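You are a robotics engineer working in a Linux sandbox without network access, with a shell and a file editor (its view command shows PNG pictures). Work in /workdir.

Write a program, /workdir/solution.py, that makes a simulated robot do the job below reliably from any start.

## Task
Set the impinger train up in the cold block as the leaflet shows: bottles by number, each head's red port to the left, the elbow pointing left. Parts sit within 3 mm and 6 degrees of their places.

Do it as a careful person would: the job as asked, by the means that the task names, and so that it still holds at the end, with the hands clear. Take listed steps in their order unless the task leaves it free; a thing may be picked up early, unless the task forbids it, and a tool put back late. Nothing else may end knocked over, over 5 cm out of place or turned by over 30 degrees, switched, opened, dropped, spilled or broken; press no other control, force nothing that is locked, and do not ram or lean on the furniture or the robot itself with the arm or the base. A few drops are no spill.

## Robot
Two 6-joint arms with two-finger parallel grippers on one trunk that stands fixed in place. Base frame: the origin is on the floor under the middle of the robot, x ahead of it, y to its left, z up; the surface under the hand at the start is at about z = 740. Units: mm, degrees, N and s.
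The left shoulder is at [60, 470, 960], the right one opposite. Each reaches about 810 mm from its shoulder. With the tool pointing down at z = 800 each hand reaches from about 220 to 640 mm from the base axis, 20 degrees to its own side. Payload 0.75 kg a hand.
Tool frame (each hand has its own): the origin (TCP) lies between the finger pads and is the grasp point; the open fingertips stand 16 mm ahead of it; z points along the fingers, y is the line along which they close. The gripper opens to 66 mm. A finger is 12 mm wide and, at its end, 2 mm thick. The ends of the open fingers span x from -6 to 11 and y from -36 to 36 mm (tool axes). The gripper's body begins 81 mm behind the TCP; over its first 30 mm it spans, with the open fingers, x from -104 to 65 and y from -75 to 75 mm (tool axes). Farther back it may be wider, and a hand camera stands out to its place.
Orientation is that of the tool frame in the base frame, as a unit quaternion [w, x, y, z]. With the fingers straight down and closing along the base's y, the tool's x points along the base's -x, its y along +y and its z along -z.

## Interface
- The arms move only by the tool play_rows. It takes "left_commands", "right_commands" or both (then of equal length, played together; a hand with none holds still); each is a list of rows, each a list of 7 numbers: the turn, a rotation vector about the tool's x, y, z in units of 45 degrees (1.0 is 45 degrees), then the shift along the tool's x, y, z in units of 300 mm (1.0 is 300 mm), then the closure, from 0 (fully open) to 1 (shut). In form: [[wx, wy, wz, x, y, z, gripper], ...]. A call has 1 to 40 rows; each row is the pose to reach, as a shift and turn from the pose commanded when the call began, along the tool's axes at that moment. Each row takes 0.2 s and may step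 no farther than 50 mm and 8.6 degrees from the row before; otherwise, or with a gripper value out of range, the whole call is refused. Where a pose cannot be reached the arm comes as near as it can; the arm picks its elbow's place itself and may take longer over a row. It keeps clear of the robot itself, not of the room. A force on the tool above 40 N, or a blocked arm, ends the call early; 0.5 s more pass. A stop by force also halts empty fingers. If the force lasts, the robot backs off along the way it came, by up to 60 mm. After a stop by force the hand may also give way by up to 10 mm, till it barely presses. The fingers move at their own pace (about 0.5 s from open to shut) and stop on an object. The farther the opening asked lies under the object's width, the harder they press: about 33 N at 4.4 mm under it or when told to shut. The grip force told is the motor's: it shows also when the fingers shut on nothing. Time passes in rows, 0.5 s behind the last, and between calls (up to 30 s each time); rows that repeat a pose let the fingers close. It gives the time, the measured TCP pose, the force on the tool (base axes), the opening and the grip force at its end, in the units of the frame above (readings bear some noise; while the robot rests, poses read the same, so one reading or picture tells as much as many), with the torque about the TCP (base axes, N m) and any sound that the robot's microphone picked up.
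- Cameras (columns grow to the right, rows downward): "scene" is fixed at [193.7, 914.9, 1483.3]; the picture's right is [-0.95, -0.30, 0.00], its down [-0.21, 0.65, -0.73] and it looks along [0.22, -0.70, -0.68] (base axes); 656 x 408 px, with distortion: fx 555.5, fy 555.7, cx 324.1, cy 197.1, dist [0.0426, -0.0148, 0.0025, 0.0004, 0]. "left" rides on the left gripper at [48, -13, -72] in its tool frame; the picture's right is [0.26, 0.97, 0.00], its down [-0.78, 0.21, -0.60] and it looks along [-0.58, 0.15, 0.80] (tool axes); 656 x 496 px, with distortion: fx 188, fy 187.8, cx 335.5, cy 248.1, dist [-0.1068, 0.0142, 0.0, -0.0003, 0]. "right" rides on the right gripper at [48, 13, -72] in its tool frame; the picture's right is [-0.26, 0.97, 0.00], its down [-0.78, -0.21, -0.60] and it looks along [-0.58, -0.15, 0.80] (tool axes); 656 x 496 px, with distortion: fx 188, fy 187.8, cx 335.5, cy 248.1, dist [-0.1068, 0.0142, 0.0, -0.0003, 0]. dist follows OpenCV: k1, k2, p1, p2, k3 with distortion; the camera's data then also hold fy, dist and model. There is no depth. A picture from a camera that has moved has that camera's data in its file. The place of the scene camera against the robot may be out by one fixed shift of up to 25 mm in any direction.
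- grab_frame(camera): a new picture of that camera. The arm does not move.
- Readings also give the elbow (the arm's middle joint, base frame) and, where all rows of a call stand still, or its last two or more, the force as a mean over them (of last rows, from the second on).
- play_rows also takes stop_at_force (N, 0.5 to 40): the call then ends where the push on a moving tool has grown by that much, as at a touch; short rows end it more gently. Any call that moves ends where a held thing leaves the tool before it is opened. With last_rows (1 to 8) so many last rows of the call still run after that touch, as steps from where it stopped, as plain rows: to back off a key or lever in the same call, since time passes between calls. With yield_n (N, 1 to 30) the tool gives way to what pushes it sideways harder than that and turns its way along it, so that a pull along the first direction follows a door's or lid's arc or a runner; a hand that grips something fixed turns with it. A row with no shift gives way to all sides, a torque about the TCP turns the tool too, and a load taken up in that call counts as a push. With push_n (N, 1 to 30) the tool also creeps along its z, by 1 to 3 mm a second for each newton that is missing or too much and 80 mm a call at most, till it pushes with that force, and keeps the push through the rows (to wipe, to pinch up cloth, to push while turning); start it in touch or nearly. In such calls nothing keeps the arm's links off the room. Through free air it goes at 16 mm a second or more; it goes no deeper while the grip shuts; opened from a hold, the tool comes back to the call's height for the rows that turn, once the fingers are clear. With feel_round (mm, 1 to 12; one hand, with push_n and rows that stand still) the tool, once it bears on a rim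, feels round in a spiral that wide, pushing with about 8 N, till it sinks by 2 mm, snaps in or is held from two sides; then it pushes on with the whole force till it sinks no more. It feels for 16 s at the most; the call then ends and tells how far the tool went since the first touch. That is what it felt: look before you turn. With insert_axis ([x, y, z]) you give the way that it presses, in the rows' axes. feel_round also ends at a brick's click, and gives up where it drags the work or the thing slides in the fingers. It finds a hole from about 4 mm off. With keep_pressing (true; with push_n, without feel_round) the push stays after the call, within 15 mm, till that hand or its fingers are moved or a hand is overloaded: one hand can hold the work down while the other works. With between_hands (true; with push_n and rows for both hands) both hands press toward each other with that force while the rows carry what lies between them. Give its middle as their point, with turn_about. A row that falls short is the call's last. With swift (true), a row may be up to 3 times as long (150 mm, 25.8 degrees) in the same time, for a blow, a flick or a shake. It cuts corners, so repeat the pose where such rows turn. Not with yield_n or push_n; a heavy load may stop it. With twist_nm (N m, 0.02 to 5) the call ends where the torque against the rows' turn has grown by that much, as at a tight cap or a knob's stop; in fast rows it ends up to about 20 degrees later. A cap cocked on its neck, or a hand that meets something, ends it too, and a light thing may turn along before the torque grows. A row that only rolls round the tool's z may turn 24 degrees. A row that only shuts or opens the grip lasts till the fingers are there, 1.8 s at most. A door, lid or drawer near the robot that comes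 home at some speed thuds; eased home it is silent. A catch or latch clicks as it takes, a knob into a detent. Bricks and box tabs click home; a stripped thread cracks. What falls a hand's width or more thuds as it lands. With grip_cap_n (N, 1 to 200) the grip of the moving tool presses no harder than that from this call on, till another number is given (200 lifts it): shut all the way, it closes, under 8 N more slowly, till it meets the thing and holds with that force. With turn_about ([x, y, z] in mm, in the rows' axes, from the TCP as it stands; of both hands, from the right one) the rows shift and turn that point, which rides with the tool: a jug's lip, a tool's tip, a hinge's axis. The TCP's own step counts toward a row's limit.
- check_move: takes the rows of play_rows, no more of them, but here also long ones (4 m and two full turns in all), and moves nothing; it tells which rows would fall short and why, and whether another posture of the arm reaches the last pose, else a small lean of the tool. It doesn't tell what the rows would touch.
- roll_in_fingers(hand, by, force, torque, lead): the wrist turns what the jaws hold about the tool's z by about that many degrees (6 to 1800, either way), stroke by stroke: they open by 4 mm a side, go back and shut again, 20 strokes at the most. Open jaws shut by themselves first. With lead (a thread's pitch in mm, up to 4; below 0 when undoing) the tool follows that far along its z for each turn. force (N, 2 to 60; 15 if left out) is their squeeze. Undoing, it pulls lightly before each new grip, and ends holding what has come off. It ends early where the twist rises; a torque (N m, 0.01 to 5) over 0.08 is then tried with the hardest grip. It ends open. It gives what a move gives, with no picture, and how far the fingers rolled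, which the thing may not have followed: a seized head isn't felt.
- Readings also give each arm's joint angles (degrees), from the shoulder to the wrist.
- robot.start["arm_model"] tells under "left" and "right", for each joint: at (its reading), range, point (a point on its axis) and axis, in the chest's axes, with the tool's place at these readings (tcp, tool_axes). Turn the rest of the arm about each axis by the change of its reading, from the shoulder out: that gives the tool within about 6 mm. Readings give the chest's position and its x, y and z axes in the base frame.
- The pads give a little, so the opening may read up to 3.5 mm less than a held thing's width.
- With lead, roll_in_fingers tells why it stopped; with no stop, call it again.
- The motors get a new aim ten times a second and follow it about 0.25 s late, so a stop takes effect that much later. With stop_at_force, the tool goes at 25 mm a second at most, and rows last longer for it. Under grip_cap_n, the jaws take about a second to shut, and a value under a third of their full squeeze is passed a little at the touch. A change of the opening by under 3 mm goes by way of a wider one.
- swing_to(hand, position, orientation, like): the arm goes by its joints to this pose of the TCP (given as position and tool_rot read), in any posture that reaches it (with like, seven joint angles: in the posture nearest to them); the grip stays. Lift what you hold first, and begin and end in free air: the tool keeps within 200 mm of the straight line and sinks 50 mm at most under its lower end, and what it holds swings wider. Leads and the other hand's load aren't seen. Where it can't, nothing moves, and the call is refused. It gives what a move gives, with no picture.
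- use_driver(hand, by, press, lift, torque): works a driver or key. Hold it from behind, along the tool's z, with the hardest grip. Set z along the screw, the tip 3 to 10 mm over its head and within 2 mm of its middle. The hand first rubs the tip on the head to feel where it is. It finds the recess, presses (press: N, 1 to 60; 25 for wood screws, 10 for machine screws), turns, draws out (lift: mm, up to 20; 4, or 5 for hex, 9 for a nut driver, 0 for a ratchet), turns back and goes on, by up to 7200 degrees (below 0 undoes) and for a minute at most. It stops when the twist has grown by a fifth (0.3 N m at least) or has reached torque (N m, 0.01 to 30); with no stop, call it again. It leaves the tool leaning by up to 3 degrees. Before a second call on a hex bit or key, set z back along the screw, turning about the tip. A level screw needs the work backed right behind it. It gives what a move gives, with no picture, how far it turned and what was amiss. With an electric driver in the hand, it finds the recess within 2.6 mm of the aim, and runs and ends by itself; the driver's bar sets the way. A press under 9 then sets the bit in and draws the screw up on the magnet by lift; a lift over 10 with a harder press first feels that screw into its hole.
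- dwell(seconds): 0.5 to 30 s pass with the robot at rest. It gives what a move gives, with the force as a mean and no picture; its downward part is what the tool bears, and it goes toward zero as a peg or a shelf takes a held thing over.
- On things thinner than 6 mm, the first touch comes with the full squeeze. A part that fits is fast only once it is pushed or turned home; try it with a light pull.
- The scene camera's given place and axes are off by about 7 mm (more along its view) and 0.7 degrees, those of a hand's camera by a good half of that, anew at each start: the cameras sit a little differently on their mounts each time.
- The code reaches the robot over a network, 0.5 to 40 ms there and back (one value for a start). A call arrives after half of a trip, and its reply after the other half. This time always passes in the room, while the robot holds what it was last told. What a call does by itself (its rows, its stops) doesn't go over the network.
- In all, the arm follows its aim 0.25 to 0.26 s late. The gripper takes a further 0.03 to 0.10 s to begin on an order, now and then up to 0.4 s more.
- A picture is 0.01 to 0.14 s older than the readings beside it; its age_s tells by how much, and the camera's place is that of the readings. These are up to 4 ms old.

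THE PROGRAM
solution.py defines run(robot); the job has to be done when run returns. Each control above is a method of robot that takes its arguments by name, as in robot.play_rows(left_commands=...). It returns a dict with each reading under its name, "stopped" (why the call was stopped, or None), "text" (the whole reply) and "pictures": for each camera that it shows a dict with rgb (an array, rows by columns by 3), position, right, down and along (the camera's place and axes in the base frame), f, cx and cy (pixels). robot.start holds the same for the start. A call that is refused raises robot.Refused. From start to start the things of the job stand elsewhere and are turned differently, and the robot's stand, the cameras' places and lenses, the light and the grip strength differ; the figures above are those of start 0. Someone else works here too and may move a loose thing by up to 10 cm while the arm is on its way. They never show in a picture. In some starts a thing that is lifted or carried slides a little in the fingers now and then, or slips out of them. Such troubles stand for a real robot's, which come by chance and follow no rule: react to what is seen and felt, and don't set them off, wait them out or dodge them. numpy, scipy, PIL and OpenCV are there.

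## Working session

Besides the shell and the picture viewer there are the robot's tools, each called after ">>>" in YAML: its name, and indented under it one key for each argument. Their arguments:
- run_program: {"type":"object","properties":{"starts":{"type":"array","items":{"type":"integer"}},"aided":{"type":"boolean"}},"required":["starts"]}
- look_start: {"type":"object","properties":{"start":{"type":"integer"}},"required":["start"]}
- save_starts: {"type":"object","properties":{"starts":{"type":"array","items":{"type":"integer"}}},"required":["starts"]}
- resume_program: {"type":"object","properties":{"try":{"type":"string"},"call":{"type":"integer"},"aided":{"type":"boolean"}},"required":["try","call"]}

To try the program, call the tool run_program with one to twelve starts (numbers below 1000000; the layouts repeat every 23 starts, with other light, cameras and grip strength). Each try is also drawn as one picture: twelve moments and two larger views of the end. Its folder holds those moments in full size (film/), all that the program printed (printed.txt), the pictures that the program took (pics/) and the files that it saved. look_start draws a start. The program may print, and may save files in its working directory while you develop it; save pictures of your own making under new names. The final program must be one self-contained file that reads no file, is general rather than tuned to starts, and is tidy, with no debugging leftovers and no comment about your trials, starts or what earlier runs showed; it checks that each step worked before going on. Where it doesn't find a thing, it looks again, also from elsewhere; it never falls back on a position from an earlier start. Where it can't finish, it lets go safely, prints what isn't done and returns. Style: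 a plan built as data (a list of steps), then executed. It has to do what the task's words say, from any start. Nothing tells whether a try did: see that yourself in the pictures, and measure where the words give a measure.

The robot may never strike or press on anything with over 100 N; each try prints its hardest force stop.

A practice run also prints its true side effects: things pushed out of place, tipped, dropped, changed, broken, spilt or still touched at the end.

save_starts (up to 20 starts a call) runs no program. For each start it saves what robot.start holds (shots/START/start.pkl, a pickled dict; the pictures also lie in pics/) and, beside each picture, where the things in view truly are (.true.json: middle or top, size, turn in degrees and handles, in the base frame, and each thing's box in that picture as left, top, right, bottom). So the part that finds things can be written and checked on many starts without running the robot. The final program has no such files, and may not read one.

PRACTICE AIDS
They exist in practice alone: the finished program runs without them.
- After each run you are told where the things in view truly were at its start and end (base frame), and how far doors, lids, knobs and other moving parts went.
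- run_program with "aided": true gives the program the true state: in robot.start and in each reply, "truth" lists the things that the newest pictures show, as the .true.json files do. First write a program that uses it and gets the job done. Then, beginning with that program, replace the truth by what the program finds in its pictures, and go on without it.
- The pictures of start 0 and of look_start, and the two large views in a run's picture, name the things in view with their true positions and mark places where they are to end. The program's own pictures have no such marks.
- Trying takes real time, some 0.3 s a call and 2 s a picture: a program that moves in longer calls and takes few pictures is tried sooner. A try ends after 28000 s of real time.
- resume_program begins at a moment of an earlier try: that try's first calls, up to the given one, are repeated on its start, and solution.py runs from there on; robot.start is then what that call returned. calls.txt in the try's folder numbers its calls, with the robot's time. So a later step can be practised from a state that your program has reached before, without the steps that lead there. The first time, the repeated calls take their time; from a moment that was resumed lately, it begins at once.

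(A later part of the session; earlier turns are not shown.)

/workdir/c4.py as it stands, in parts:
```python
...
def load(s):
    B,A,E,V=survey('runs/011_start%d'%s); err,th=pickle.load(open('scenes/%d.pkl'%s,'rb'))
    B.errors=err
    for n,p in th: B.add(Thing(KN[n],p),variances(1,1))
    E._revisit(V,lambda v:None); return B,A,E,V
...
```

>>> run_program:
  starts: [0,7,8,15]
  aided: true

```text
start 0: the program ran to its end; ended at 94 s after 41 calls; force stops 0; side effects: imp head3 is still touched; picture: runs/018_start0/film.png
truly, at the start (base frame, mm): cold block middle [512.0, 228.0, 763.0], turned -99.0 degrees; red impinger bottle middle [336.0, 455.0, 790.0], turned -123.0 degrees; yellow impinger bottle middle [466.0, 435.0, 790.0], turned -124.0 degrees; green impinger bottle middle [338.0, 361.0, 790.0], turned -171.0 degrees; purple impinger bottle middle [505.0, 575.0, 790.0], turned -113.0 degrees; impinger head middle [357.0, 22.0, 756.0], turned -106.0 degrees; impinger head middle [420.0, -29.0, 804.0], turned -87.0 degrees; impinger head middle [494.0, -25.0, 804.0], turned -87.0 degrees; impinger head middle [609.0, 82.0, 756.0], turned -77.0 degrees; bridge tube middle [369.0, -253.0, 765.0], turned 153.0 degrees; bridge tube middle [531.0, -173.0, 773.0], turned -90.0 degrees; bridge tube middle [634.0, -307.0, 765.0], turned 158.0 degrees; inlet elbow middle [300.0, -191.0, 759.0], turned 34.0 degrees; drying tube middle [528.0, -273.0, 780.0], turned 135.0 degrees; ice pack middle [354.0, 227.0, 777.0], turned 127.0 degrees; ice pack middle [556.0, 477.0, 777.0], turned -142.0 degrees
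truly, at the end (base frame, mm): cold block middle [512.0, 228.0, 763.0], turned -99.0 degrees; red impinger bottle middle [336.0, 455.0, 790.0], turned -123.0 degrees; yellow impinger bottle middle [466.0, 435.0, 790.0], turned -124.0 degrees; green impinger bottle middle [338.0, 361.0, 790.0], turned -171.0 degrees; purple impinger bottle middle [505.0, 575.0, 790.0], turned -113.0 degrees; impinger head middle [357.0, 22.0, 756.0], turned -106.0 degrees; impinger head middle [420.0, -29.0, 804.0], turned -87.0 degrees; impinger head middle [494.0, -25.0, 804.0], turned -87.0 degrees; impinger head middle [610.0, 80.0, 810.0], turned -81.0 degrees; bridge tube middle [369.0, -253.0, 765.0], turned 153.0 degrees; bridge tube middle [531.0, -173.0, 773.0], turned -90.0 degrees; inlet elbow middle [300.0, -191.0, 759.0], turned 34.0 degrees; drying tube middle [528.0, -273.0, 780.0], turned 135.0 degrees; ice pack middle [354.0, 227.0, 777.0], turned 127.0 degrees; ice pack middle [556.0, 477.0, 777.0], turned -142.0 degrees; head rack middle [457.0, -27.0, 786.0], turned -87.0 degrees
get ready: found no spot for the head
get ready: found no spot for the head
get ready: found no spot for the head
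get ready: found no spot for the head
END gave up on this: get ready
t 93.8 cpu 28

start 7: the program ran to its end; ended at 3290 s after 1377 calls; force stops 0; side effects: none; picture: runs/018_start7/film.png
truly, at the start (base frame, mm): cold block middle [478.0, 155.0, 763.0], turned -85.0 degrees; red impinger bottle middle [285.0, 488.0, 790.0], turned 122.0 degrees; yellow impinger bottle middle [353.0, 366.0, 790.0], turned -159.0 degrees; green impinger bottle middle [280.0, 370.0, 790.0], turned -168.0 degrees; purple impinger bottle middle [510.0, 544.0, 790.0], turned 99.0 degrees; impinger head middle [364.0, -12.0, 758.0], turned 180.0 degrees; impinger head middle [389.0, -69.0, 804.0], turned -92.0 degrees; impinger head middle [463.0, -72.0, 804.0], turned -92.0 degrees; impinger head middle [537.0, -74.0, 804.0], turned -92.0 degrees; bridge tube middle [495.0, -304.0, 765.0], turned -163.0 degrees; bridge tube middle [482.0, -242.0, 765.0], turned 144.0 degrees; bridge tube middle [284.0, 49.0, 765.0], turned 51.0 degrees; inlet elbow middle [275.0, -277.0, 747.0], turned 87.0 degrees; drying tube middle [391.0, -181.0, 788.0], turned 3.0 degrees; ice pack middle [329.0, 227.0, 777.0], turned 100.0 degrees; ice pack middle [555.0, 430.0, 777.0], turned -95.0 degrees
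truly, at the end (base frame, mm): cold block middle [479.0, 155.0, 763.0], turned -85.0 degrees; red impinger bottle middle [448.0, 258.0, 800.0], turned 35.0 degrees; yellow impinger bottle middle [454.0, 188.0, 800.0], turned 49.0 degrees; green impinger bottle middle [459.0, 118.0, 800.0], turned -130.0 degrees; purple impinger bottle middle [466.0, 48.0, 800.0], turned 153.0 degrees; impinger head middle [465.0, 48.0, 822.0], turned -86.0 degrees; impinger head middle [455.0, 188.0, 822.0], turned -88.0 degrees; impinger head middle [448.0, 258.0, 822.0], turned -87.0 degrees; impinger head middle [460.0, 118.0, 822.0], turned -87.0 degrees; bridge tube middle [457.0, 153.0, 889.0], turned 95.0 degrees; bridge tube middle [452.0, 223.0, 889.0], turned 97.0 degrees; inlet elbow middle [275.0, -277.0, 747.0], turned 87.0 degrees; drying tube middle [391.0, -181.0, 788.0], turned 3.0 degrees; ice pack middle [507.0, 228.0, 787.0], turned -85.0 degrees; ice pack middle [519.0, 88.0, 787.0], turned 95.0 degrees; peg board middle [428.0, -170.0, 750.0], turned -90.0 degrees
bottle 1 into well 1: the left arm stopped: stopped in row 6 (left hand): the held thing left the tool; the commanded pose is now the measured one
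bottle 2 into well 2: the left arm stopped: stopped in row 6 (left hand): the held thing left the tool; the commanded pose is now the measured one
head onto bottle 1: the left arm stopped: stopped in row 3 (left hand): the held thing left the tool; the commanded pose is now the measured one
head onto bottle 4: the head has escaped the fingers
head onto bottle 4: the head doesn't sit in the fingers as it did
bridge from head 2 to head 3: the bridge is not in its place
bridge from head 3 to head 4: no bridge is to be seen
bridge from head 3 to head 4: no bridge is to be seen
bridge from head 3 to head 4: no bridge is to be seen
bridge from head 3 to head 4: no bridge is to be seen
END gave up on this: bridge from head 3 to head 4
t 3289.7 cpu 167

start 8: the program ran to its end; ended at 988 s after 535 calls; force stops 0; side effects: none; picture: runs/018_start8/film.png
truly, at the start (base frame, mm): cold block middle [504.0, 12.0, 763.0], turned -82.0 degrees; red impinger bottle middle [355.0, 432.0, 790.0], turned 98.0 degrees; yellow impinger bottle middle [381.0, 207.0, 790.0], turned -85.0 degrees; green impinger bottle middle [340.0, 313.0, 790.0], turned -10.0 degrees; purple impinger bottle middle [437.0, 295.0, 790.0], turned 110.0 degrees; impinger head middle [340.0, -162.0, 756.0], turned 138.0 degrees; impinger head middle [439.0, -229.0, 804.0], turned -90.0 degrees; impinger head middle [513.0, -229.0, 804.0], turned -90.0 degrees; impinger head middle [587.0, -229.0, 804.0], turned -90.0 degrees; bridge tube middle [664.0, -335.0, 770.0], turned 156.0 degrees; bridge tube middle [622.0, -400.0, 765.0], turned -25.0 degrees; bridge tube middle [691.0, -120.0, 765.0], turned 87.0 degrees; inlet elbow middle [283.0, -256.0, 759.0], turned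 -53.0 degrees; drying tube middle [553.0, -428.0, 780.0], turned -137.0 degrees; ice pack middle [532.0, 248.0, 777.0], turned -76.0 degrees; ice pack middle [627.0, 379.0, 777.0], turned 90.0 degrees
truly, at the end (base frame, mm): cold block middle [504.0, 12.0, 763.0], turned -82.0 degrees; red impinger bottle middle [469.0, 113.0, 800.0], turned 13.0 degrees; yellow impinger bottle middle [478.0, 43.0, 800.0], turned -60.0 degrees; green impinger bottle middle [488.0, -26.0, 800.0], turned 25.0 degrees; purple impinger bottle middle [497.0, -96.0, 800.0], turned -169.0 degrees; impinger head middle [497.0, -96.0, 822.0], turned -85.0 degrees; impinger head middle [469.0, 113.0, 822.0], turned -83.0 degrees; impinger head middle [478.0, 44.0, 822.0], turned -82.0 degrees; impinger head middle [487.0, -26.0, 822.0], turned -81.0 degrees; bridge tube middle [482.0, 9.0, 889.0], turned 98.0 degrees; bridge tube middle [474.0, 78.0, 889.0], turned 97.0 degrees; bridge tube middle [493.0, -61.0, 889.0], turned 98.0 degrees; inlet elbow middle [466.0, 134.0, 883.0], turned -81.0 degrees; drying tube middle [498.0, -108.0, 904.0], turned -128.0 degrees; ice pack middle [528.0, 86.0, 787.0], turned 98.0 degrees; ice pack middle [547.0, -53.0, 787.0], turned 98.0 degrees
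t 988.0 cpu 86

start 15: the program ran to its end; ended at 187 s after 100 calls; force stops 0; side effects: none; picture: runs/018_start15/film.png
truly, at the start (base frame, mm): cold block middle [514.0, 58.0, 763.0], turned -98.0 degrees; red impinger bottle middle [335.0, 410.0, 790.0], turned 69.0 degrees; yellow impinger bottle middle [388.0, 305.0, 790.0], turned -35.0 degrees; green impinger bottle middle [330.0, 168.0, 790.0], turned 55.0 degrees; purple impinger bottle middle [553.0, 406.0, 790.0], turned 70.0 degrees; impinger head middle [380.0, -98.0, 758.0], turned 160.0 degrees; impinger head middle [436.0, -160.0, 804.0], turned -90.0 degrees; impinger head middle [510.0, -160.0, 804.0], turned -90.0 degrees; impinger head middle [584.0, -160.0, 804.0], turned -90.0 degrees; bridge tube middle [469.0, -375.0, 765.0], turned 120.0 degrees; bridge tube middle [296.0, -86.0, 765.0], turned -123.0 degrees; bridge tube middle [609.0, -375.0, 765.0], turned -80.0 degrees; inlet elbow middle [282.0, -376.0, 747.0], turned 41.0 degrees; drying tube middle [769.0, -306.0, 780.0], turned 9.0 degrees; ice pack middle [569.0, 311.0, 777.0], turned -114.0 degrees; ice pack middle [673.0, 382.0, 777.0], turned -160.0 degrees
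truly, at the end (base frame, mm): cold block middle [514.0, 58.0, 763.0], turned -98.0 degrees; red impinger bottle middle [335.0, 410.0, 790.0], turned 69.0 degrees; yellow impinger bottle middle [388.0, 305.0, 790.0], turned -35.0 degrees; green impinger bottle middle [330.0, 168.0, 790.0], turned 55.0 degrees; purple impinger bottle middle [553.0, 406.0, 790.0], turned 70.0 degrees; impinger head middle [380.0, -98.0, 758.0], turned 160.0 degrees; impinger head middle [436.0, -160.0, 804.0], turned -90.0 degrees; impinger head middle [383.0, -503.0, 758.0], turned -122.0 degrees; impinger head middle [584.0, -160.0, 804.0], turned -90.0 degrees; bridge tube middle [469.0, -375.0, 765.0], turned 120.0 degrees; bridge tube middle [296.0, -86.0, 765.0], turned -123.0 degrees; bridge tube middle [609.0, -375.0, 765.0], turned -80.0 degrees; inlet elbow middle [282.0, -376.0, 747.0], turned 41.0 degrees; drying tube middle [769.0, -306.0, 780.0], turned 9.0 degrees; ice pack middle [558.0, 122.0, 787.0], turned 82.0 degrees; ice pack middle [673.0, 382.0, 777.0], turned -160.0 degrees
ice pack into slot 2: the right arm stopped: out of reach
ice pack into slot 2: the right arm stopped: out of reach
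ice pack into slot 2: the right arm stopped: out of reach
ice pack into slot 2: the right arm stopped: out of reach
END gave up on this: ice pack into slot 2
t 186.5 cpu 33
```

```bash
cd /workdir
sed -n '/bridge from head 1/,$p' runs/018_start8/diary.txt | cut -c1-170 | grep -v "trim" | head -90
```

```text
 713.5 #381 ===== bridge from head 1 to head 2 cpu 68
 713.5 #381 route 1.8 right h0 o26 [ 623. -404.  741.] tilt 0 pitch 47 skew 0 [ 0.  0. 55.]
 721.9 #384   look brie:1.00/138(0.1,0.1)
 723.8 #386   look brie:1.00/133(0.2,0.1)
 729.5 #389   shut 11.5 10.5
 731.3 #391   look *brie:0.87/112(1.3,0.7)
 731.3 #391 route 0.4 right h0 o26
 739.4 #393   look *brie:0.93/105(0.2,0.3) colk:?0.90/20(0.0,0.0) head:0.91/67(0.2,0.0) head:0.76/112(0.5,0.1)
 742.8 #396   look *brie:0.94/110(0.1,0.2) colk:?1.00/13(0.0,0.0) head:0.82/61(0.1,0.1) head:0.73/124(0.3,0.1)
 742.8 #396   push_home pitch 46 q [ 45.  49.  50.  38.  48. -78.]
 748.5 #399     sink [-0.   0.6 -3.6  0.5 -0.1  0.1] F [0.8, 1.0, 1.9] 
 749.7 #400     line [-0.9 -1.  -1.4 -0.5  0.  -0. ] F [1.9, 1.8, 7.4] 
 752.2 #401     press 12 [-0.5 -0.4 -0.9 -0.4 -0.  -0.1] F [1.8, 1.1, 24.1] 
 756.4 #405   look colk:0.97/34(0.4,0.0) head:NO0.34/57(0.0,0.0) brie:0.95/136(1.0,0.3)
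 756.4 #405   SEAT [0.5 0.  1.1] 0.3 deg
 756.4 #405 ===== bridge from head 2 to head 3 cpu 71
 756.4 #405 route 1.7 right h0 o26 [ 660. -340.  746.] tilt 10 pitch 40 skew 0 [ 0.  0. 55.]
 763.7 #407   look brie:1.00/185(0.2,0.0)
 765.3 #409   look brie:0.99/161(0.2,0.0)
 768.9 #411   shut 11.5 10.6
 770.6 #413   look *brie:0.94/119(0.8,1.1)
 770.6 #413 route 0.4 right h0 o26
 777.7 #415   look *brie:0.94/99(0.1,0.4) colk:0.98/53(0.4,0.1) head:0.85/99(0.3,0.1) head:0.90/76(0.2,0.0)
 781.1 #418   look *brie:0.94/108(0.1,0.5) colk:1.00/48(0.1,0.0) head:0.96/70(0.1,0.1) head:0.81/64(0.2,0.0)
 781.1 #418   push_home pitch 47 q [ 60.  53.  43. -44.  74. 154.]
 798.6 #427     sink [ 2.2  0.3 -1.9  0.7 -1.1  0.4] F [-3.0, -4.5, 1.0] 
 799.5 #428     line [-0.3 -1.3 -1.8 -0.4  0.3  0.1] F [3.5, 7.5, 2.6] 
 802.3 #429     press 12 [ 0.6 -0.6 -1.1 -0.1  0.4 -0.2] F [-1.3, -2.5, 23.5] 
 806.9 #433   look colk:1.00/45(0.3,0.1) brie:0.96/183(0.5,0.8)
 806.9 #433   SEAT [-0.6 -0.7  1.5] 0.6 deg
 806.9 #433 ===== bridge from head 3 to head 4 cpu 74
 806.9 #433 route 10.0 right h0 o32 [ 692. -124.  741.] tilt 1 pitch 47 skew 4 [ 0.  0. 55.]
 821.1 #437   look colk:?0.90/20(0.0,0.0) brie:0.99/197(0.7,0.1)
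 826.7 #441   look colk:?0.89/9(0.0,0.0) brie:0.99/173(0.4,0.1)
 832.2 #444   shut 11.5 10.7
 834.0 #446   look *brie:0.98/121(1.5,4.3) colk:?1.00/18(0.0,0.0)
 834.0 #446 route 0.4 right h0 o26
 838.5 #448   look *brie:0.99/118(0.1,0.2) colk:0.99/70(0.4,0.1) head:0.77/107(0.5,0.2) head:0.81/162(0.2,0.2)
 843.9 #452   look *brie:0.96/119(0.1,0.1) colk:1.00/57(0.2,0.0) head:0.83/73(0.2,0.0) head:0.83/153(0.2,0.2)
 843.9 #452   push_home pitch 51 q [ 51.  27.  92. -59.  29.  -9.]
 851.6 #456     sink [ 1.3  0.7 -3.9  0.3 -1.2  0.6] F [-1.3, -1.2, 0.6] 
 852.7 #457     line [-0.9 -1.  -1.6 -0.4  0.1 -0. ] F [0.3, 0.0, 4.8] 
 854.9 #458     press 12 [-0.9 -0.8 -0.8 -0.5  0.3 -0.1] F [1.1, 1.6, 22.9] 
 859.0 #462   look colk:1.00/86(0.2,0.1) brie:0.95/197(0.4,1.6)
 859.0 #462   SEAT [-0.6  0.3  0.7] 1.3 deg
 859.0 #462 ===== elbow onto head 1 cpu 78
 859.0 #462 route 10.4 right h0 o29 > left h2 o21 [ 289. -268.  740.] tilt 1 pitch 31 skew 0 [ 0.  0. 55.]
 866.8 #465   look colk:0.98/59(0.3,0.0) elbw:0.99/106(0.6,0.2)
 876.4 #471   look colk:1.00/32(0.5,0.0) elbw:0.93/107(0.4,0.2)
 884.1 #475   shut 15.3 14.9
 885.8 #477   look *elbw:?0.49/57(0.0,0.0) colk:0.97/90(0.0,0.1) rack:NO0.33/86(0.0,0.0)
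 885.8 #477 route 8.3 right h0 o29 > left h2 o21
 892.6 #479   look *elbw:?0.64/56(0.0,0.0) colk:1.00/104(0.5,0.1)
 898.5 #482   look colk:0.98/47(1.6,0.2) *elbw:?1.00/24(0.0,0.0)
 904.2 #486   look colk:0.97/32(0.7,0.1) *elbw:?1.00/22(0.0,0.0)
 915.5 #492   shut 6.7 9.6
 918.7 #495   look *elbw:1.00/50(1.7,2.1) colk:0.97/31(0.2,0.0)
 918.7 #495 route 3.6 left h2 o21
 927.4 #498   look *elbw:0.94/50(0.2,0.1) colk:0.98/87(0.7,0.1) head:0.79/131(0.6,0.2)
 931.0 #501   look *elbw:0.87/46(0.2,0.2) colk:1.00/91(0.3,0.1) head:0.86/96(2.0,3.6)
 931.0 #501   push_home pitch 86 q [ 16.  42.  93.  89.  82. -61.]
 938.8 #505     sink [ 0.6 -1.1 -5.6 -0.9 -1.3  0.3] F [-2.3, 1.1, 1.9] 
 940.0 #506     line [ 0.1 -0.2  0.3  0.  -0.2  0.4] F [-3.4, 2.2, 4.2] 
 941.7 #507     press 10 [-0.5 -1.2  1.1 -0.1 -0.5  0.3] F [-2.1, 1.2, 20.1] 
 945.9 #511   look colk:1.00/125(0.6,0.1) elbw:0.90/60(2.8,1.2)
 945.9 #511   SEAT [ 1.1 -0.4 -0. ] 0.6 deg
 945.9 #511 ===== drying tube onto head 4 cpu 83
 945.9 #511 route 0.7 right h0 o36 [ 553. -432.  740.] tilt 0 pitch 15 skew 0 [ 0.  0. 55.]
 956.4 #515   look colk:0.95/42(0.2,0.0) drye:0.97/151(0.2,0.1)
 958.0 #517   look colk:0.91/55(0.2,0.0) rack:NO0.34/51(0.0,0.0) drye:0.94/161(0.3,0.1)
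 963.8 #520   shut 22 20.7
 965.5 #522   look *drye:0.82/119(0.7,0.7) colk:0.96/27(0.2,0.0)
 965.5 #522 route 0.2 right h0 o36
 970.6 #524   look *drye:0.81/119(0.6,0.3) colk:1.00/85(0.8,0.2) head:0.93/120(0.4,0.2)
 972.1 #526   look *drye:0.80/123(0.3,0.1) colk:1.00/82(0.3,0.1) head:0.92/85(0.3,0.1)
 972.1 #526   push_home pitch 15 q [ 34.  42.  54.  17.  78. -69.]
 976.1 #528     sink [ 1.4  1.8 -1.8  1.2 -1.   0.1] F [-4.2, -2.3, -0.1] 
 977.0 #529     line [-0.1  0.1 -0.9  0.1  0.1  0. ] F [7.0, 3.8, 1.3] 
 979.1 #530     press 10 [ 0.1  1.1 -0.3  0.2  0.3 -0.1] F [-2.6, -1.6, 20.4] 
 983.2 #534   look colk:0.92/100(0.2,0.1) drye:0.89/139(1.1,0.5)
 983.2 #534   SEAT [0.2 0.2 0.6] 0.3 deg
```

```bash
cd /workdir && sed -n '/slot 2/,$p' runs/018_start15/diary.txt | cut -c1-170 | head -30; python - <<'E'
import pickle
L=pickle.load(open('runs/018_start15/log.pkl','rb'))
for i,(n,k,r) in enumerate(L):
    if 'out of reach' in r.get('text',''): print(i,r['text'][:330],r['right_joint angles']); break
E
```

```text
 125.6 #59 ===== ice pack into slot 2 cpu 30
 125.6 #59 route 12.0 left h10 o34 > right h11 o34 [675. 386. 740.] tilt 0 pitch 30 skew 0 [ 0.  0. 55.]
 125.6 #59 route 0.5 left h0 o56 [554. 410. 740.] tilt 0 pitch 15 skew 0 [ 0.  0. 55.]
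 125.6 #59 route 0.1 right h3 o22 [ 512. -156.  833.] tilt 4 pitch 11 skew 0 [  0.  -5. 100.]
 137.0 #63   look colk:0.98/262(0.7,0.1) head:0.97/178(0.5,0.3)
 138.8 #64   trim 0 [ 0.3 -0.5  1.3] -> [ 0.3 -0.5  1.3] 0.2 deg
 138.8 #65   look colk:1.00/248(0.1,0.0) head:0.95/160(0.4,0.4)
 146.2 #69   trim 3 [ 1.1 -1.4  1.5] -> [-0.6 -0.1 -1.4] 0.5 deg
 149.3 #70   shut 8.2 7.8
 154.4 #75   look *head:0.77/158(2.9,4.0) colk:0.99/304(0.2,0.0)
 154.4 #75 put_down
 169.2 #80   trim 3 [-4.4 -4.7 -1.5] -> [-2.7 -2.7 -0.5] 0.7 deg
 171.4 #82 TROUBLE in line the right arm stopped: out of reach
 171.4 #82 TROUBLE in put_down the right arm stopped: out of reach
 171.4 #82 TROUBLE in do the right arm stopped: out of reach
 171.4 #82 swing right
 172.9 #84 TROUBLE in line the right arm stopped: out of reach
 172.9 #84 swing right
 174.4 #86 TROUBLE in line the right arm stopped: out of reach
 174.4 #86 swing right
 176.1 #88 TROUBLE in line the right arm stopped: out of reach
 176.1 #88 TROUBLE in recover the right arm stopped: out of reach
 176.1 #88 swing right
 177.8 #90 TROUBLE in line the right arm stopped: out of reach
 177.8 #90 swing right
 179.6 #92 TROUBLE in line the right arm stopped: out of reach
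 179.6 #92 swing right
 182.1 #94 TROUBLE in line the right arm stopped: out of reach
 182.1 #94 TROUBLE in recover the right arm stopped: out of reach
 182.1 #94 swing right
82 t: 171.4
left_position: [287.1, 534.4, 1084.9]
left_tool_rot: [0.105, 0.013, 0.994, -0.013]
left_contact_force: [0.6, 0.2, -0.4]
left_wrist_torque: [-0.02, 0.0, -0.01]
left_width: 34.4
left_finger_force: 0.1
left_joint angles: [-20.6, -30.4, 0.0, 114.4, 5.7, 85.3, -22.0]
left_elbow: [-35.7, 436.2, 1246.8]
right_position: [333.2, [48.5, 39.7, 0.0, 154.2, -98.6, 84.8, 93.1]
```

```bash
cd /workdir && python - <<'E'
import pickle
L=pickle.load(open('runs/018_start15/log.pkl','rb'))
print([l for l in L[82][2]['text'].split('\n') if not l.startswith(('left','chest'))])
E
grep -n "=====\|LOSE\|TROUBLE in do\|search\|lacking\|confirm\|put_down" runs/018_start7/diary.txt | cut -c1-130 | awk '{k=$3" "$4" "$5" "$6; if (k!=p) print; p=k}' | head -70
```

```text
['t: 171.4', 'right_position: [333.2, -458.2, 836.6]', 'right_tool_rot: [0.253, -0.41, 0.628, -0.611]', 'right_contact_force: [3.5, -0.7, -5.1]', 'right_wrist_torque: [-0.06, -0.09, 0.14]', 'right_width: 21.8', 'right_finger_force: 0.0', 'right_joint angles: [48.5, 39.7, 0.0, 154.2, -98.6, 84.8, 93.1]', 'right_elbow: [215.7, -291.7, 1152.2]', "right hand out of reach, approached as far as the arm can: row 3 (row 3: the arm would meet the robot's body; short by 13.0 mm and 0.0 degrees)", "right joints allow a turn about the tool's z of: [80.0, -110.0]", 'the right wrist leant on something, up to 17 N']
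3:  45.1 #28 lacking []
4:  45.1 #28 search []
5:  45.1 #28 ===== ice pack into slot 1 cpu 30
23: 113.3 #52 ===== ice pack into slot 2 cpu 31
41: 155.3 #76 ===== bottle 1 into well 1 cpu 32
49: 175.1 #87 TROUBLE in do the left arm stopped: stopped in row 6 (left hand): the held thing left the tool; the commanded pose i
52: 178.8 #90 LOSE bottle 1
53: 178.8 #90 ===== bottle 1 into well 1 cpu 33
54: 178.8 #90 search ['bottle 1']
55: 190.1 #96 lacking []
73: 255.6 #133 ===== bottle 2 into well 2 cpu 36
81: 274.3 #144 TROUBLE in do the left arm stopped: stopped in row 6 (left hand): the held thing left the tool; the commanded pose 
84: 277.9 #147 LOSE bottle 2
85: 277.9 #147 ===== bottle 2 into well 2 cpu 37
86: 277.9 #147 search ['bottle 2']
87: 290.9 #153 lacking []
105: 339.3 #179 ===== bottle 3 into well 3 cpu 41
123: 380.6 #205 ===== bottle 4 into well 4 cpu 43
144: 434.9 #228 ===== head onto bottle 1 cpu 46
152: 451.9 #238 TROUBLE in do the left arm stopped: stopped in row 3 (left hand): the held thing left the tool; the commanded pose
155: 458.4 #243 LOSE head
156: 458.4 #243 ===== head onto bottle 1 cpu 50
157: 458.4 #243 search ['head']
158: 475.8 #250 lacking []
181: 538.8 #286 ===== head onto bottle 2 cpu 61
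204: 583.7 #316 ===== head onto bottle 3 cpu 67
227: 674.1 #369 confirm head
231: 693.5 #376 ===== head onto bottle 4 cpu 74
238: 731.5 #393 TROUBLE in do the head has escaped the fingers
239: 733.4 #394 ===== head onto bottle 4 cpu 76
240: 733.4 #394 confirm head
251: 768.3 #409 TROUBLE in do the head doesn't sit in the fingers as it did
253: 770.7 #411 put_down
256: 785.0 #417 ===== head onto bottle 4 cpu 80
303: 977.0 #516 ===== bridge from head 1 to head 2 cpu 90
325:1030.4 #539 ===== bridge from head 2 to head 3 cpu 93
351:1137.0 #583 confirm bridge
357:1170.1 #595 LOSE bridge
358:1170.1 #595 TROUBLE in do the bridge is not in its place
359:1170.1 #595 ===== bridge from head 2 to head 3 cpu 99
360:1170.1 #595 search ['bridge']
361:1198.6 #603 lacking ['bridge']
384:1365.4 #677 ===== bridge from head 3 to head 4 cpu 110
385:1365.4 #677 search ['bridge']
386:1393.2 #685 lacking ['bridge']
410:1847.2 #852 TROUBLE in do no bridge is to be seen
411:1847.2 #852 ===== bridge from head 3 to head 4 cpu 124
412:1847.2 #852 search ['bridge']
413:1873.5 #860 lacking ['bridge']
437:2329.1 #1027 TROUBLE in do no bridge is to be seen
438:2329.1 #1027 ===== bridge from head 3 to head 4 cpu 138
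439:2329.1 #1027 search ['bridge']
440:2355.4 #1035 lacking ['bridge']
464:2809.2 #1202 TROUBLE in do no bridge is to be seen
465:2809.2 #1202 ===== bridge from head 3 to head 4 cpu 152
466:2809.2 #1202 search ['bridge']
467:2835.6 #1210 lacking ['bridge']
491:3289.7 #1377 TROUBLE in do no bridge is to be seen
```

```bash
cd /workdir && sed -n '227,256p;325,361p' runs/018_start7/diary.txt | cut -c1-160 | grep -v " trim"; cat > h3.py <<'E'
import pickle,sys,numpy as np
def truths(folder,name,lo=0,hi=1e9):
    L=pickle.load(open('runs/%s/log.pkl'%folder,'rb')); last=None
    for i,(n,k,r) in enumerate(L):
        if n=='grab_frame' and lo<=i<=hi and 'truth' in r:
            T=r['truth']; T=T['things'] if isinstance(T,dict) else T
            c=sorted((tuple(int(x) for x in t['centre']),int(t.get('tilt',0)),int(t.get('yaw',0))) for t in T if name in t['name'])
            if c!=last: print(i,c)
            last=c
if __name__=='__main__': truths(sys.argv[1],sys.argv[2],*map(int,sys.argv[3:]))
E
python h3.py 018_start7 bridge 536 610
```

```text
 674.1 #369 confirm head
 684.0 #372   look colk:1.00/73(0.3,0.0) head:0.90/170(4.2,4.1)
 688.2 #374   look colk:0.98/180(0.4,0.1) head:0.84/150(1.0,0.9)
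 693.5 #376   look colk:0.99/67(0.5,0.1) head:0.88/165(0.6,0.6)
 693.5 #376 ===== head onto bottle 4 cpu 74
 693.5 #376 route 8.3 right h7 o31 > left h0 o58 [369.  19. 762.] tilt 84 pitch 7 skew 0 [ 0. 45. 55.]
 708.7 #380   look colk:0.99/154(1.9,0.4) head:0.84/187(0.9,0.1)
 718.4 #386   look colk:0.99/166(2.2,0.2) head:0.87/174(1.2,4.0)
 730.1 #392   shut 24 13.0
 731.5 #393 TROUBLE in do the head has escaped the fingers
 733.4 #394 ===== head onto bottle 4 cpu 76
 733.4 #394 confirm head
 746.4 #397   look colk:0.99/70(0.7,0.1) head:0.83/193(9.1,1.7)
 746.4 #397 route 7.9 left h2 o22 > right h0 o58 [376.  14. 764.] tilt 79 pitch 25 skew 0 [  0.   0. 104.]
 752.6 #400   look pegd:NO0.29/98(0.0,0.0) colk:1.00/91(0.4,0.1) head:0.91/159(2.1,7.9)
 756.6 #403   look colk:0.95/85(0.7,0.0) head:0.88/95(0.9,0.4)
 760.5 #405   shut 8.2 7.8
 763.0 #407   look *head:?0.60/27(0.0,0.0) colk:0.95/39(0.6,0.1)
 763.0 #407 route 6.8 left h2 o22 > right h0 o58
 768.3 #409   look *head:NO0.36/43(0.0,0.0)
 768.3 #409 TROUBLE in do the head doesn't sit in the fingers as it did
 770.7 #410   shut 0 7.8
 770.7 #411 put_down
 785.0 #417   look head:0.93/220(10.0,12.7)
 785.0 #417 ===== head onto bottle 4 cpu 80
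1030.4 #539 ===== bridge from head 2 to head 3 cpu 93
1030.4 #539 route 1.7 right h0 o26 [ 503. -301.  741.] tilt 1 pitch 53 skew 0 [ 0.  0. 55.]
1041.3 #543   look colk:?0.83/18(0.0,0.0) brie:0.99/187(0.6,0.5)
1051.0 #549   look colk:?1.00/8(0.0,0.0) brie:0.99/185(0.4,0.2)
1062.5 #555   shut 11.5 11.0
1064.2 #557   look *brie:0.96/118(1.1,4.5) colk:?0.93/15(0.0,0.0)
1064.2 #557 route 1.8 right h0 o26
1071.5 #559   look *brie:0.81/83(0.6,1.3) colk:?0.96/24(0.0,0.0) head:0.76/75(0.5,0.3) head:0.75/65(0.1,0.2)
1078.8 #564   look *brie:0.69/90(0.2,0.3) colk:?1.00/22(0.0,0.0) head:0.69/99(0.2,0.3) head:0.68/85(0.1,0.1)
1078.8 #564   push_home pitch 52 q [ 53.  64.  23.  23.  47. -60.]
1096.6 #573     sink [ -4.8  -6.  -15.    0.1   1.    0.1] F [-4.7, -7.0, 6.6] 
1110.5 #574     feel [ -5.8 -12.8  -1.3  -0.7   1.1   0.7] F [3.3, 4.7, 1.3] 
1110.5 #574        ['the right tool went since the first touch: [0.8, 6.0, -13.8]', 'stopped in row 5 (right hand): it sank and bears again, or is held from two
1110.5 #574 swing right
1111.2 #575     swing [ -5.4 -12.3  -2.9  -0.5   1.1   0.5] F [-5.0, -6.2, -0.2] 
1112.6 #576     line [ 2.7 -5.1 -4.4 -0.7  0.8 -0.3] F [7.6, 11.6, 1.6] 
1115.7 #577     press 12 [ 4.4 -7.  -1.9 -0.8  0.5 -0.3] F [6.8, 9.7, 22.7] 
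1132.5 #578     feel [ 8.2 -2.7 -0.7  3.2 -1.8  4.1] F [3.6, 9.4, 9.3] 
1132.5 #578        ['the right tool went since the first touch: [-1.3, -0.5, -1.4]']
1132.5 #578 swing right
1137.0 #583   look colk:0.97/30(0.5,0.1) brie:NO0.38/85(0.0,0.0)
1137.0 #583   SEAT [-2.6 -9.   4.2] 5.5 deg
1137.0 #583 confirm bridge
1148.1 #586   look colk:0.90/101(0.6,0.1) brie:NO0.09/69(0.0,0.0)
1151.4 #588   look colk:0.95/260(0.2,0.0) brie:NO0.07/88(0.0,0.0)
1155.3 #590   look colk:0.95/63(0.7,0.1) brie:NO0.05/147(0.0,0.0)
1165.8 #593   look colk:0.94/108(0.7,0.1) brie:NO0.05/112(0.0,0.0)
1170.1 #595   look colk:0.92/59(0.9,0.1) brie:NO0.18/82(0.0,0.0)
1170.1 #595 LOSE bridge
1170.1 #595 TROUBLE in do the bridge is not in its place
1170.1 #595 ===== bridge from head 2 to head 3 cpu 99
1170.1 #595 search ['bridge']
1198.6 #603 lacking ['bridge']
539 [((450, 223, 889), 0, 94), ((482, -242, 765), 0, 144), ((495, -304, 765), 0, -163)]
557 [((450, 223, 889), 0, 94), ((482, -242, 765), 0, 144), ((498, -299, 823), 2, -168)]
559 [((450, 223, 889), 0, 94), ((455, 157, 915), 1, -85), ((482, -242, 765), 0, 144)]
564 [((450, 223, 889), 0, 94), ((461, 156, 905), 1, -87), ((482, -242, 765), 0, 144)]
583 [((451, 223, 889), 0, 97), ((482, -242, 765), 0, 144), ((491, 159, 805), 104, 130)]
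```

```bash
cd /workdir && export OMP_NUM_THREADS=1 && sed -n '336,342p' runs/018_start7/diary.txt | cut -c1-160; python - <<'E'
import pickle,numpy as np
np.set_printoptions(suppress=True,precision=1,linewidth=170)
L=pickle.load(open('runs/018_start7/log.pkl','rb'))
for i in range(558,574):
    n,k,r=L[i]
    if n=='play_rows': print(i,np.delete(r['right_joint angles'],2),r['right_position'],r['right_contact_force'],[l[:90] for l in r['text'].split('\n') if not l.startswith(('left','chest','right_','t:','right joints'))])
E
cat f1.py | head -30; grep -h "push_home" -A1 runs/018_start[78]/diary.txt | grep -v "^--" | cut -c14-100 | paste - - | awk '{$1=$1};1' | cut -c1-120
```

```text
1078.8 #564   look *brie:0.69/90(0.2,0.3) colk:?1.00/22(0.0,0.0) head:0.69/99(0.2,0.3) head:0.68/85(0.1,0.1)
1078.8 #564   push_home pitch 52 q [ 53.  64.  23.  23.  47. -60.]
1095.0 #572   trim 8 [-3.4 -1.6 -1.5] -> [-1.4 -1.9 -6.4] 0.7 deg
1096.6 #573     sink [ -4.8  -6.  -15.    0.1   1.    0.1] F [-4.7, -7.0, 6.6] 
1110.5 #574     feel [ -5.8 -12.8  -1.3  -0.7   1.1   0.7] F [3.3, 4.7, 1.3] 
1110.5 #574        ['the right tool went since the first touch: [0.8, 6.0, -13.8]', 'stopped in row 5 (right hand): it sank and bears again, or is held from two
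1110.5 #574 swing right
558 [ 52.5  63.4  21.8  25.2  48.8 -62. ] [457.3, 153.7, 941.4] [1.5, 1.4, 1.6] []
560 [ 52.5  62.   27.2  25.5  43.9 -62.1] [461.9, 152.4, 928.8] [6.2, 8.7, 1.0] []
561 [ 52.5  61.3  28.5  25.6  43.6 -62.2] [461.4, 150.9, 929.0] [5.2, 7.3, -1.2] []
562 [ 52.5  61.3  28.1  25.2  44.  -61.7] [461.5, 150.4, 930.3] [-0.2, 0.4, -1.2] []
563 [ 52.6  64.1  22.   23.3  47.4 -59.8] [463.0, 152.1, 931.5] [-5.9, -7.3, 0.0] []
565 [ 52.6  60.3  30.5  25.5  42.4 -61.8] [461.5, 149.4, 929.5] [5.9, 6.9, -0.1] []
566 [ 52.6  62.   26.5  24.6  44.6 -60.9] [462.3, 151.8, 932.8] [-4.6, -5.4, 0.2] []
567 [ 52.6  64.6  20.8  23.   48.4 -59. ] [462.5, 152.2, 932.8] [-4.1, -5.4, 0.1] []
568 [ 52.7  59.2  32.9  25.5  41.4 -62. ] [459.5, 147.4, 927.0] [3.6, 3.1, -0.1] []
569 [ 52.7  60.8  30.1  25.2  41.3 -61.6] [463.6, 151.8, 928.2] [0.3, -0.1, 2.0] []
570 [ 52.7  60.8  28.8  25.7  43.3 -61.7] [459.7, 152.2, 934.3] [2.0, 1.9, 0.4] []
571 [ 52.7  60.9  27.7  25.5  43.7 -61.7] [460.9, 153.1, 940.1] [2.2, 3.0, 0.6] []
572 [ 52.7  60.9  28.1  24.9  43.7 -61.4] [461.3, 151.5, 936.4] [1.5, 1.6, 0.2] []
573 [ 52.7  64.4  22.6  23.7  45.6 -60.1] [464.0, 155.4, 928.9] [-4.7, -7.0, 6.6] []
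from dv import *
def chain(folder):
    log=pickle.load(open(folder+'/log.pkl','rb')); cmd={}; out=[]
    for i,(n,k,r) in enumerate(log):
        if 'refused' in r: continue
        if n=='swing_to':
            h=k['hand']; T=shift(*k['position']); T[:3,:3]=Rotation.from_quat(np.roll(k['orientation'],-1)).as_matrix(); cmd[h]=T
        elif n=='play_rows':
            h='left' if 'left_commands' in k else 'right'; row=np.array(k[h+'_commands'][-1])
            if h not in cmd: continue
            cmd[h]=cmd[h]@pose_of(np.r_[row[3:6]*300,row[:3]*45])
            if r['stopped']: del cmd[h]; continue
        else: continue
        T=read_pose(r,h); q=posture(h,T); c=posture(h,cmd[h])
        out.append(dict(i=i,h=h,q=q,c=c,F=np.array(r[h+'_contact_force']),M=np.array(r[h+'_wrist_torque']),n=len(k.get(h+'_commands',[])),t=r['t'],w=r[h+'_width'],ja=r[h+'_joint angles'],r=r))
    return out
if __name__=='__main__':
  for f in sys.argv[1:]:
    D=chain(f)
    for h in HANDS:
        E=[d for d in D if d['h']==h]
        if len(E)<30: continue
        tau=np.array([jacobian(h,d['q'],tool_pose(h,d['q'])[:3,3]).T@np.r_[d['F'],d['M']*1000*RAD] for d in E])
        e=np.array([d['q']-d['c'] for d in E])
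        print(f,h,len(E))
        for j in range(6):
            A=np.c_[e[:,j],np.ones(len(e))]; s=np.linalg.lstsq(A,tau[:,j],rcond=None)[0]
            print(j,'K %.1f'%s[0],'zero at %.2f'%(-s[1]/s[0]),'res %.1f of %.1f'%((tau[:,j]-A@s).std(),tau[:,j].std()),'e pct',np.percentile(e[:,j],[2,15,50,85,98]))
push_home pitch 0 q [ 28. 38. 74. 1. 68. -54.] trim 2 [ 1.4 -0.2 1.2] -> [ 0.4 -0.4 1.6] 0.4 deg
push_home pitch 15 q [ 36. 50. 53. 13. 67. -50.] trim 2 [ 2.5 -2.9 4.6] -> [ 0.2 -0.4 0.1] 0.6 deg
push_home pitch 15 q [ 30. 16. 106. -5. 44. 26.] trim 8 [ 2.5 -0.1 0.4] -> [-0.5 -0.3 -1.7] 0.1 deg
push_home pitch 16 q [ 41. 31. 80. -15. 70. 99.] trim 2 [ 1.4 -0.2 -0.6] -> [ 0.6 0.1 -1. ] 0.6 deg
push_home pitch 15 q [ 46. 42. 62. -14. 78. 102.] trim 2 [ 1. 1. -0.7] -> [-0.2 0.3 -0.1] 0.6 deg
push_home pitch 14 q [ 43. 46. 54. 10. 70. -39.] trim 1 [ 1. -1.5 1.7] -> [-0.4 -0.4 1.4] 0.7 deg
push_home pitch 31 q [ 20. 11. 118. 38. 30. -61.] trim 4 [ 1.1 -0.9 -0.4] -> [-0.3 0.1 -1.8] 0.8 deg
push_home pitch 30 q [ 34. 15. 111. 8. 24. -10.] trim 1 [ 0.9 -1.3 -1.1] -> [-0.4 0.4 -1.2] 0.2 deg
push_home pitch 46 q [ 52. 55. 47. 20. 35. -19.] trim 8 [0.3 0.3 7.8] -> [ 0.6 -0.8 2.9] 0.5 deg
push_home pitch 31 q [51. 49. 53. 3. 49. 4.] trim 8 [1.7 0.3 4.2] -> [-1. -0.1 6.3] 0.7 deg
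push_home pitch 15 q [ 26. 20. 90. 16. 64. -62.] trim 0 [ 0.5 0.1 -0.4] -> [ 0.5 0.1 -0.4] 0.3 deg
push_home pitch 52 q [ 53. 64. 23. 23. 47. -60.] trim 8 [-3.4 -1.6 -1.5] -> [-1.4 -1.9 -6.4] 0.7 deg
push_home pitch 53 q [ 60. 55. 43. -25. 34. 152.] trim 4 [-0. 0.7 1.7] -> [0.2 0.5 0.2] 0.3 deg
push_home pitch 15 q [ 37. 54. 46. 10. 70. -51.] trim 3 [ 1.9 -1.2 1.9] -> [-0.2 -0.1 0.3] 0.1 deg
push_home pitch 44 q [ 28. 59. 45. 48. 66. -89.] trim 8 [0.4 1.8 2.9] -> [-0.2 1.5 2.5] 0.4 deg
push_home pitch 15 q [ 45. 35. 75. -12. 59. 40.] trim 1 [ 2.8 -1.2 2.1] -> [ 0.1 -0.3 1.7] 0.4 deg
push_home pitch 15 q [ 44. 48. 50. 7. 70. -44.] trim 8 [-0.5 -1.3 0.6] -> [-0.4 0.2 -2.1] 0.1 deg
push_home pitch 30 q [50. 49. 52. -1. 49. -6.] trim 8 [ 1.7 -0.2 0.1] -> [ 1.3 -0.4 -0.3] 0.4 deg
push_home pitch 45 q [ 49. 57. 43. 19. 38. -32.] trim 5 [-0.1 -1.3 1.6] -> [0.4 0.1 0.7] 0.2 deg
push_home pitch 45 q [ 51. 52. 51. 21. 34. -29.] trim 1 [0.7 0.6 1. ] -> [0.1 0.5 0.8] 0.4 deg
push_home pitch 32 q [50. 48. 54. 3. 48. -5.] trim 2 [3.4 2.7 1.4] -> [0.5 0.2 1.8] 0.6 deg
push_home pitch 31 q [ 38. 43. 63. 30. 55. -60.] trim 5 [-0.7 1.1 0.2] -> [-0.2 0.2 -0.8] 0.4 deg
push_home pitch 17 q [ 44. 42. 60. -10. 69. 53.] trim 2 [1.7 1.6 2.1] -> [0.2 0.2 0.9] 0.2 deg
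push_home pitch 46 q [ 45. 49. 50. 38. 48. -78.] trim 2 [1. 1. 2.1] -> [-0.2 0.1 1.1] 0.5 deg
push_home pitch 47 q [ 60. 53. 43. -44. 74. 154.] trim 8 [ 1.6 0.5 -0.7] -> [ 0.7 -1.1 -1.8] 0.5 deg
push_home pitch 51 q [ 51. 27. 92. -59. 29. -9.] trim 3 [ 0.3 0.6 -1.5] -> [0.4 0.3 1.1] 0.4 deg
push_home pitch 86 q [ 16. 42. 93. 89. 82. -61.] trim 3 [ 0.2 -2.1 1.4] -> [ 0.1 -0.6 1.6] 0.7 deg
push_home pitch 15 q [ 34. 42. 54. 17. 78. -69.] trim 1 [1.4 1.6 0.8] -> [-0. 0.5 -0.3] 0.4 deg
```

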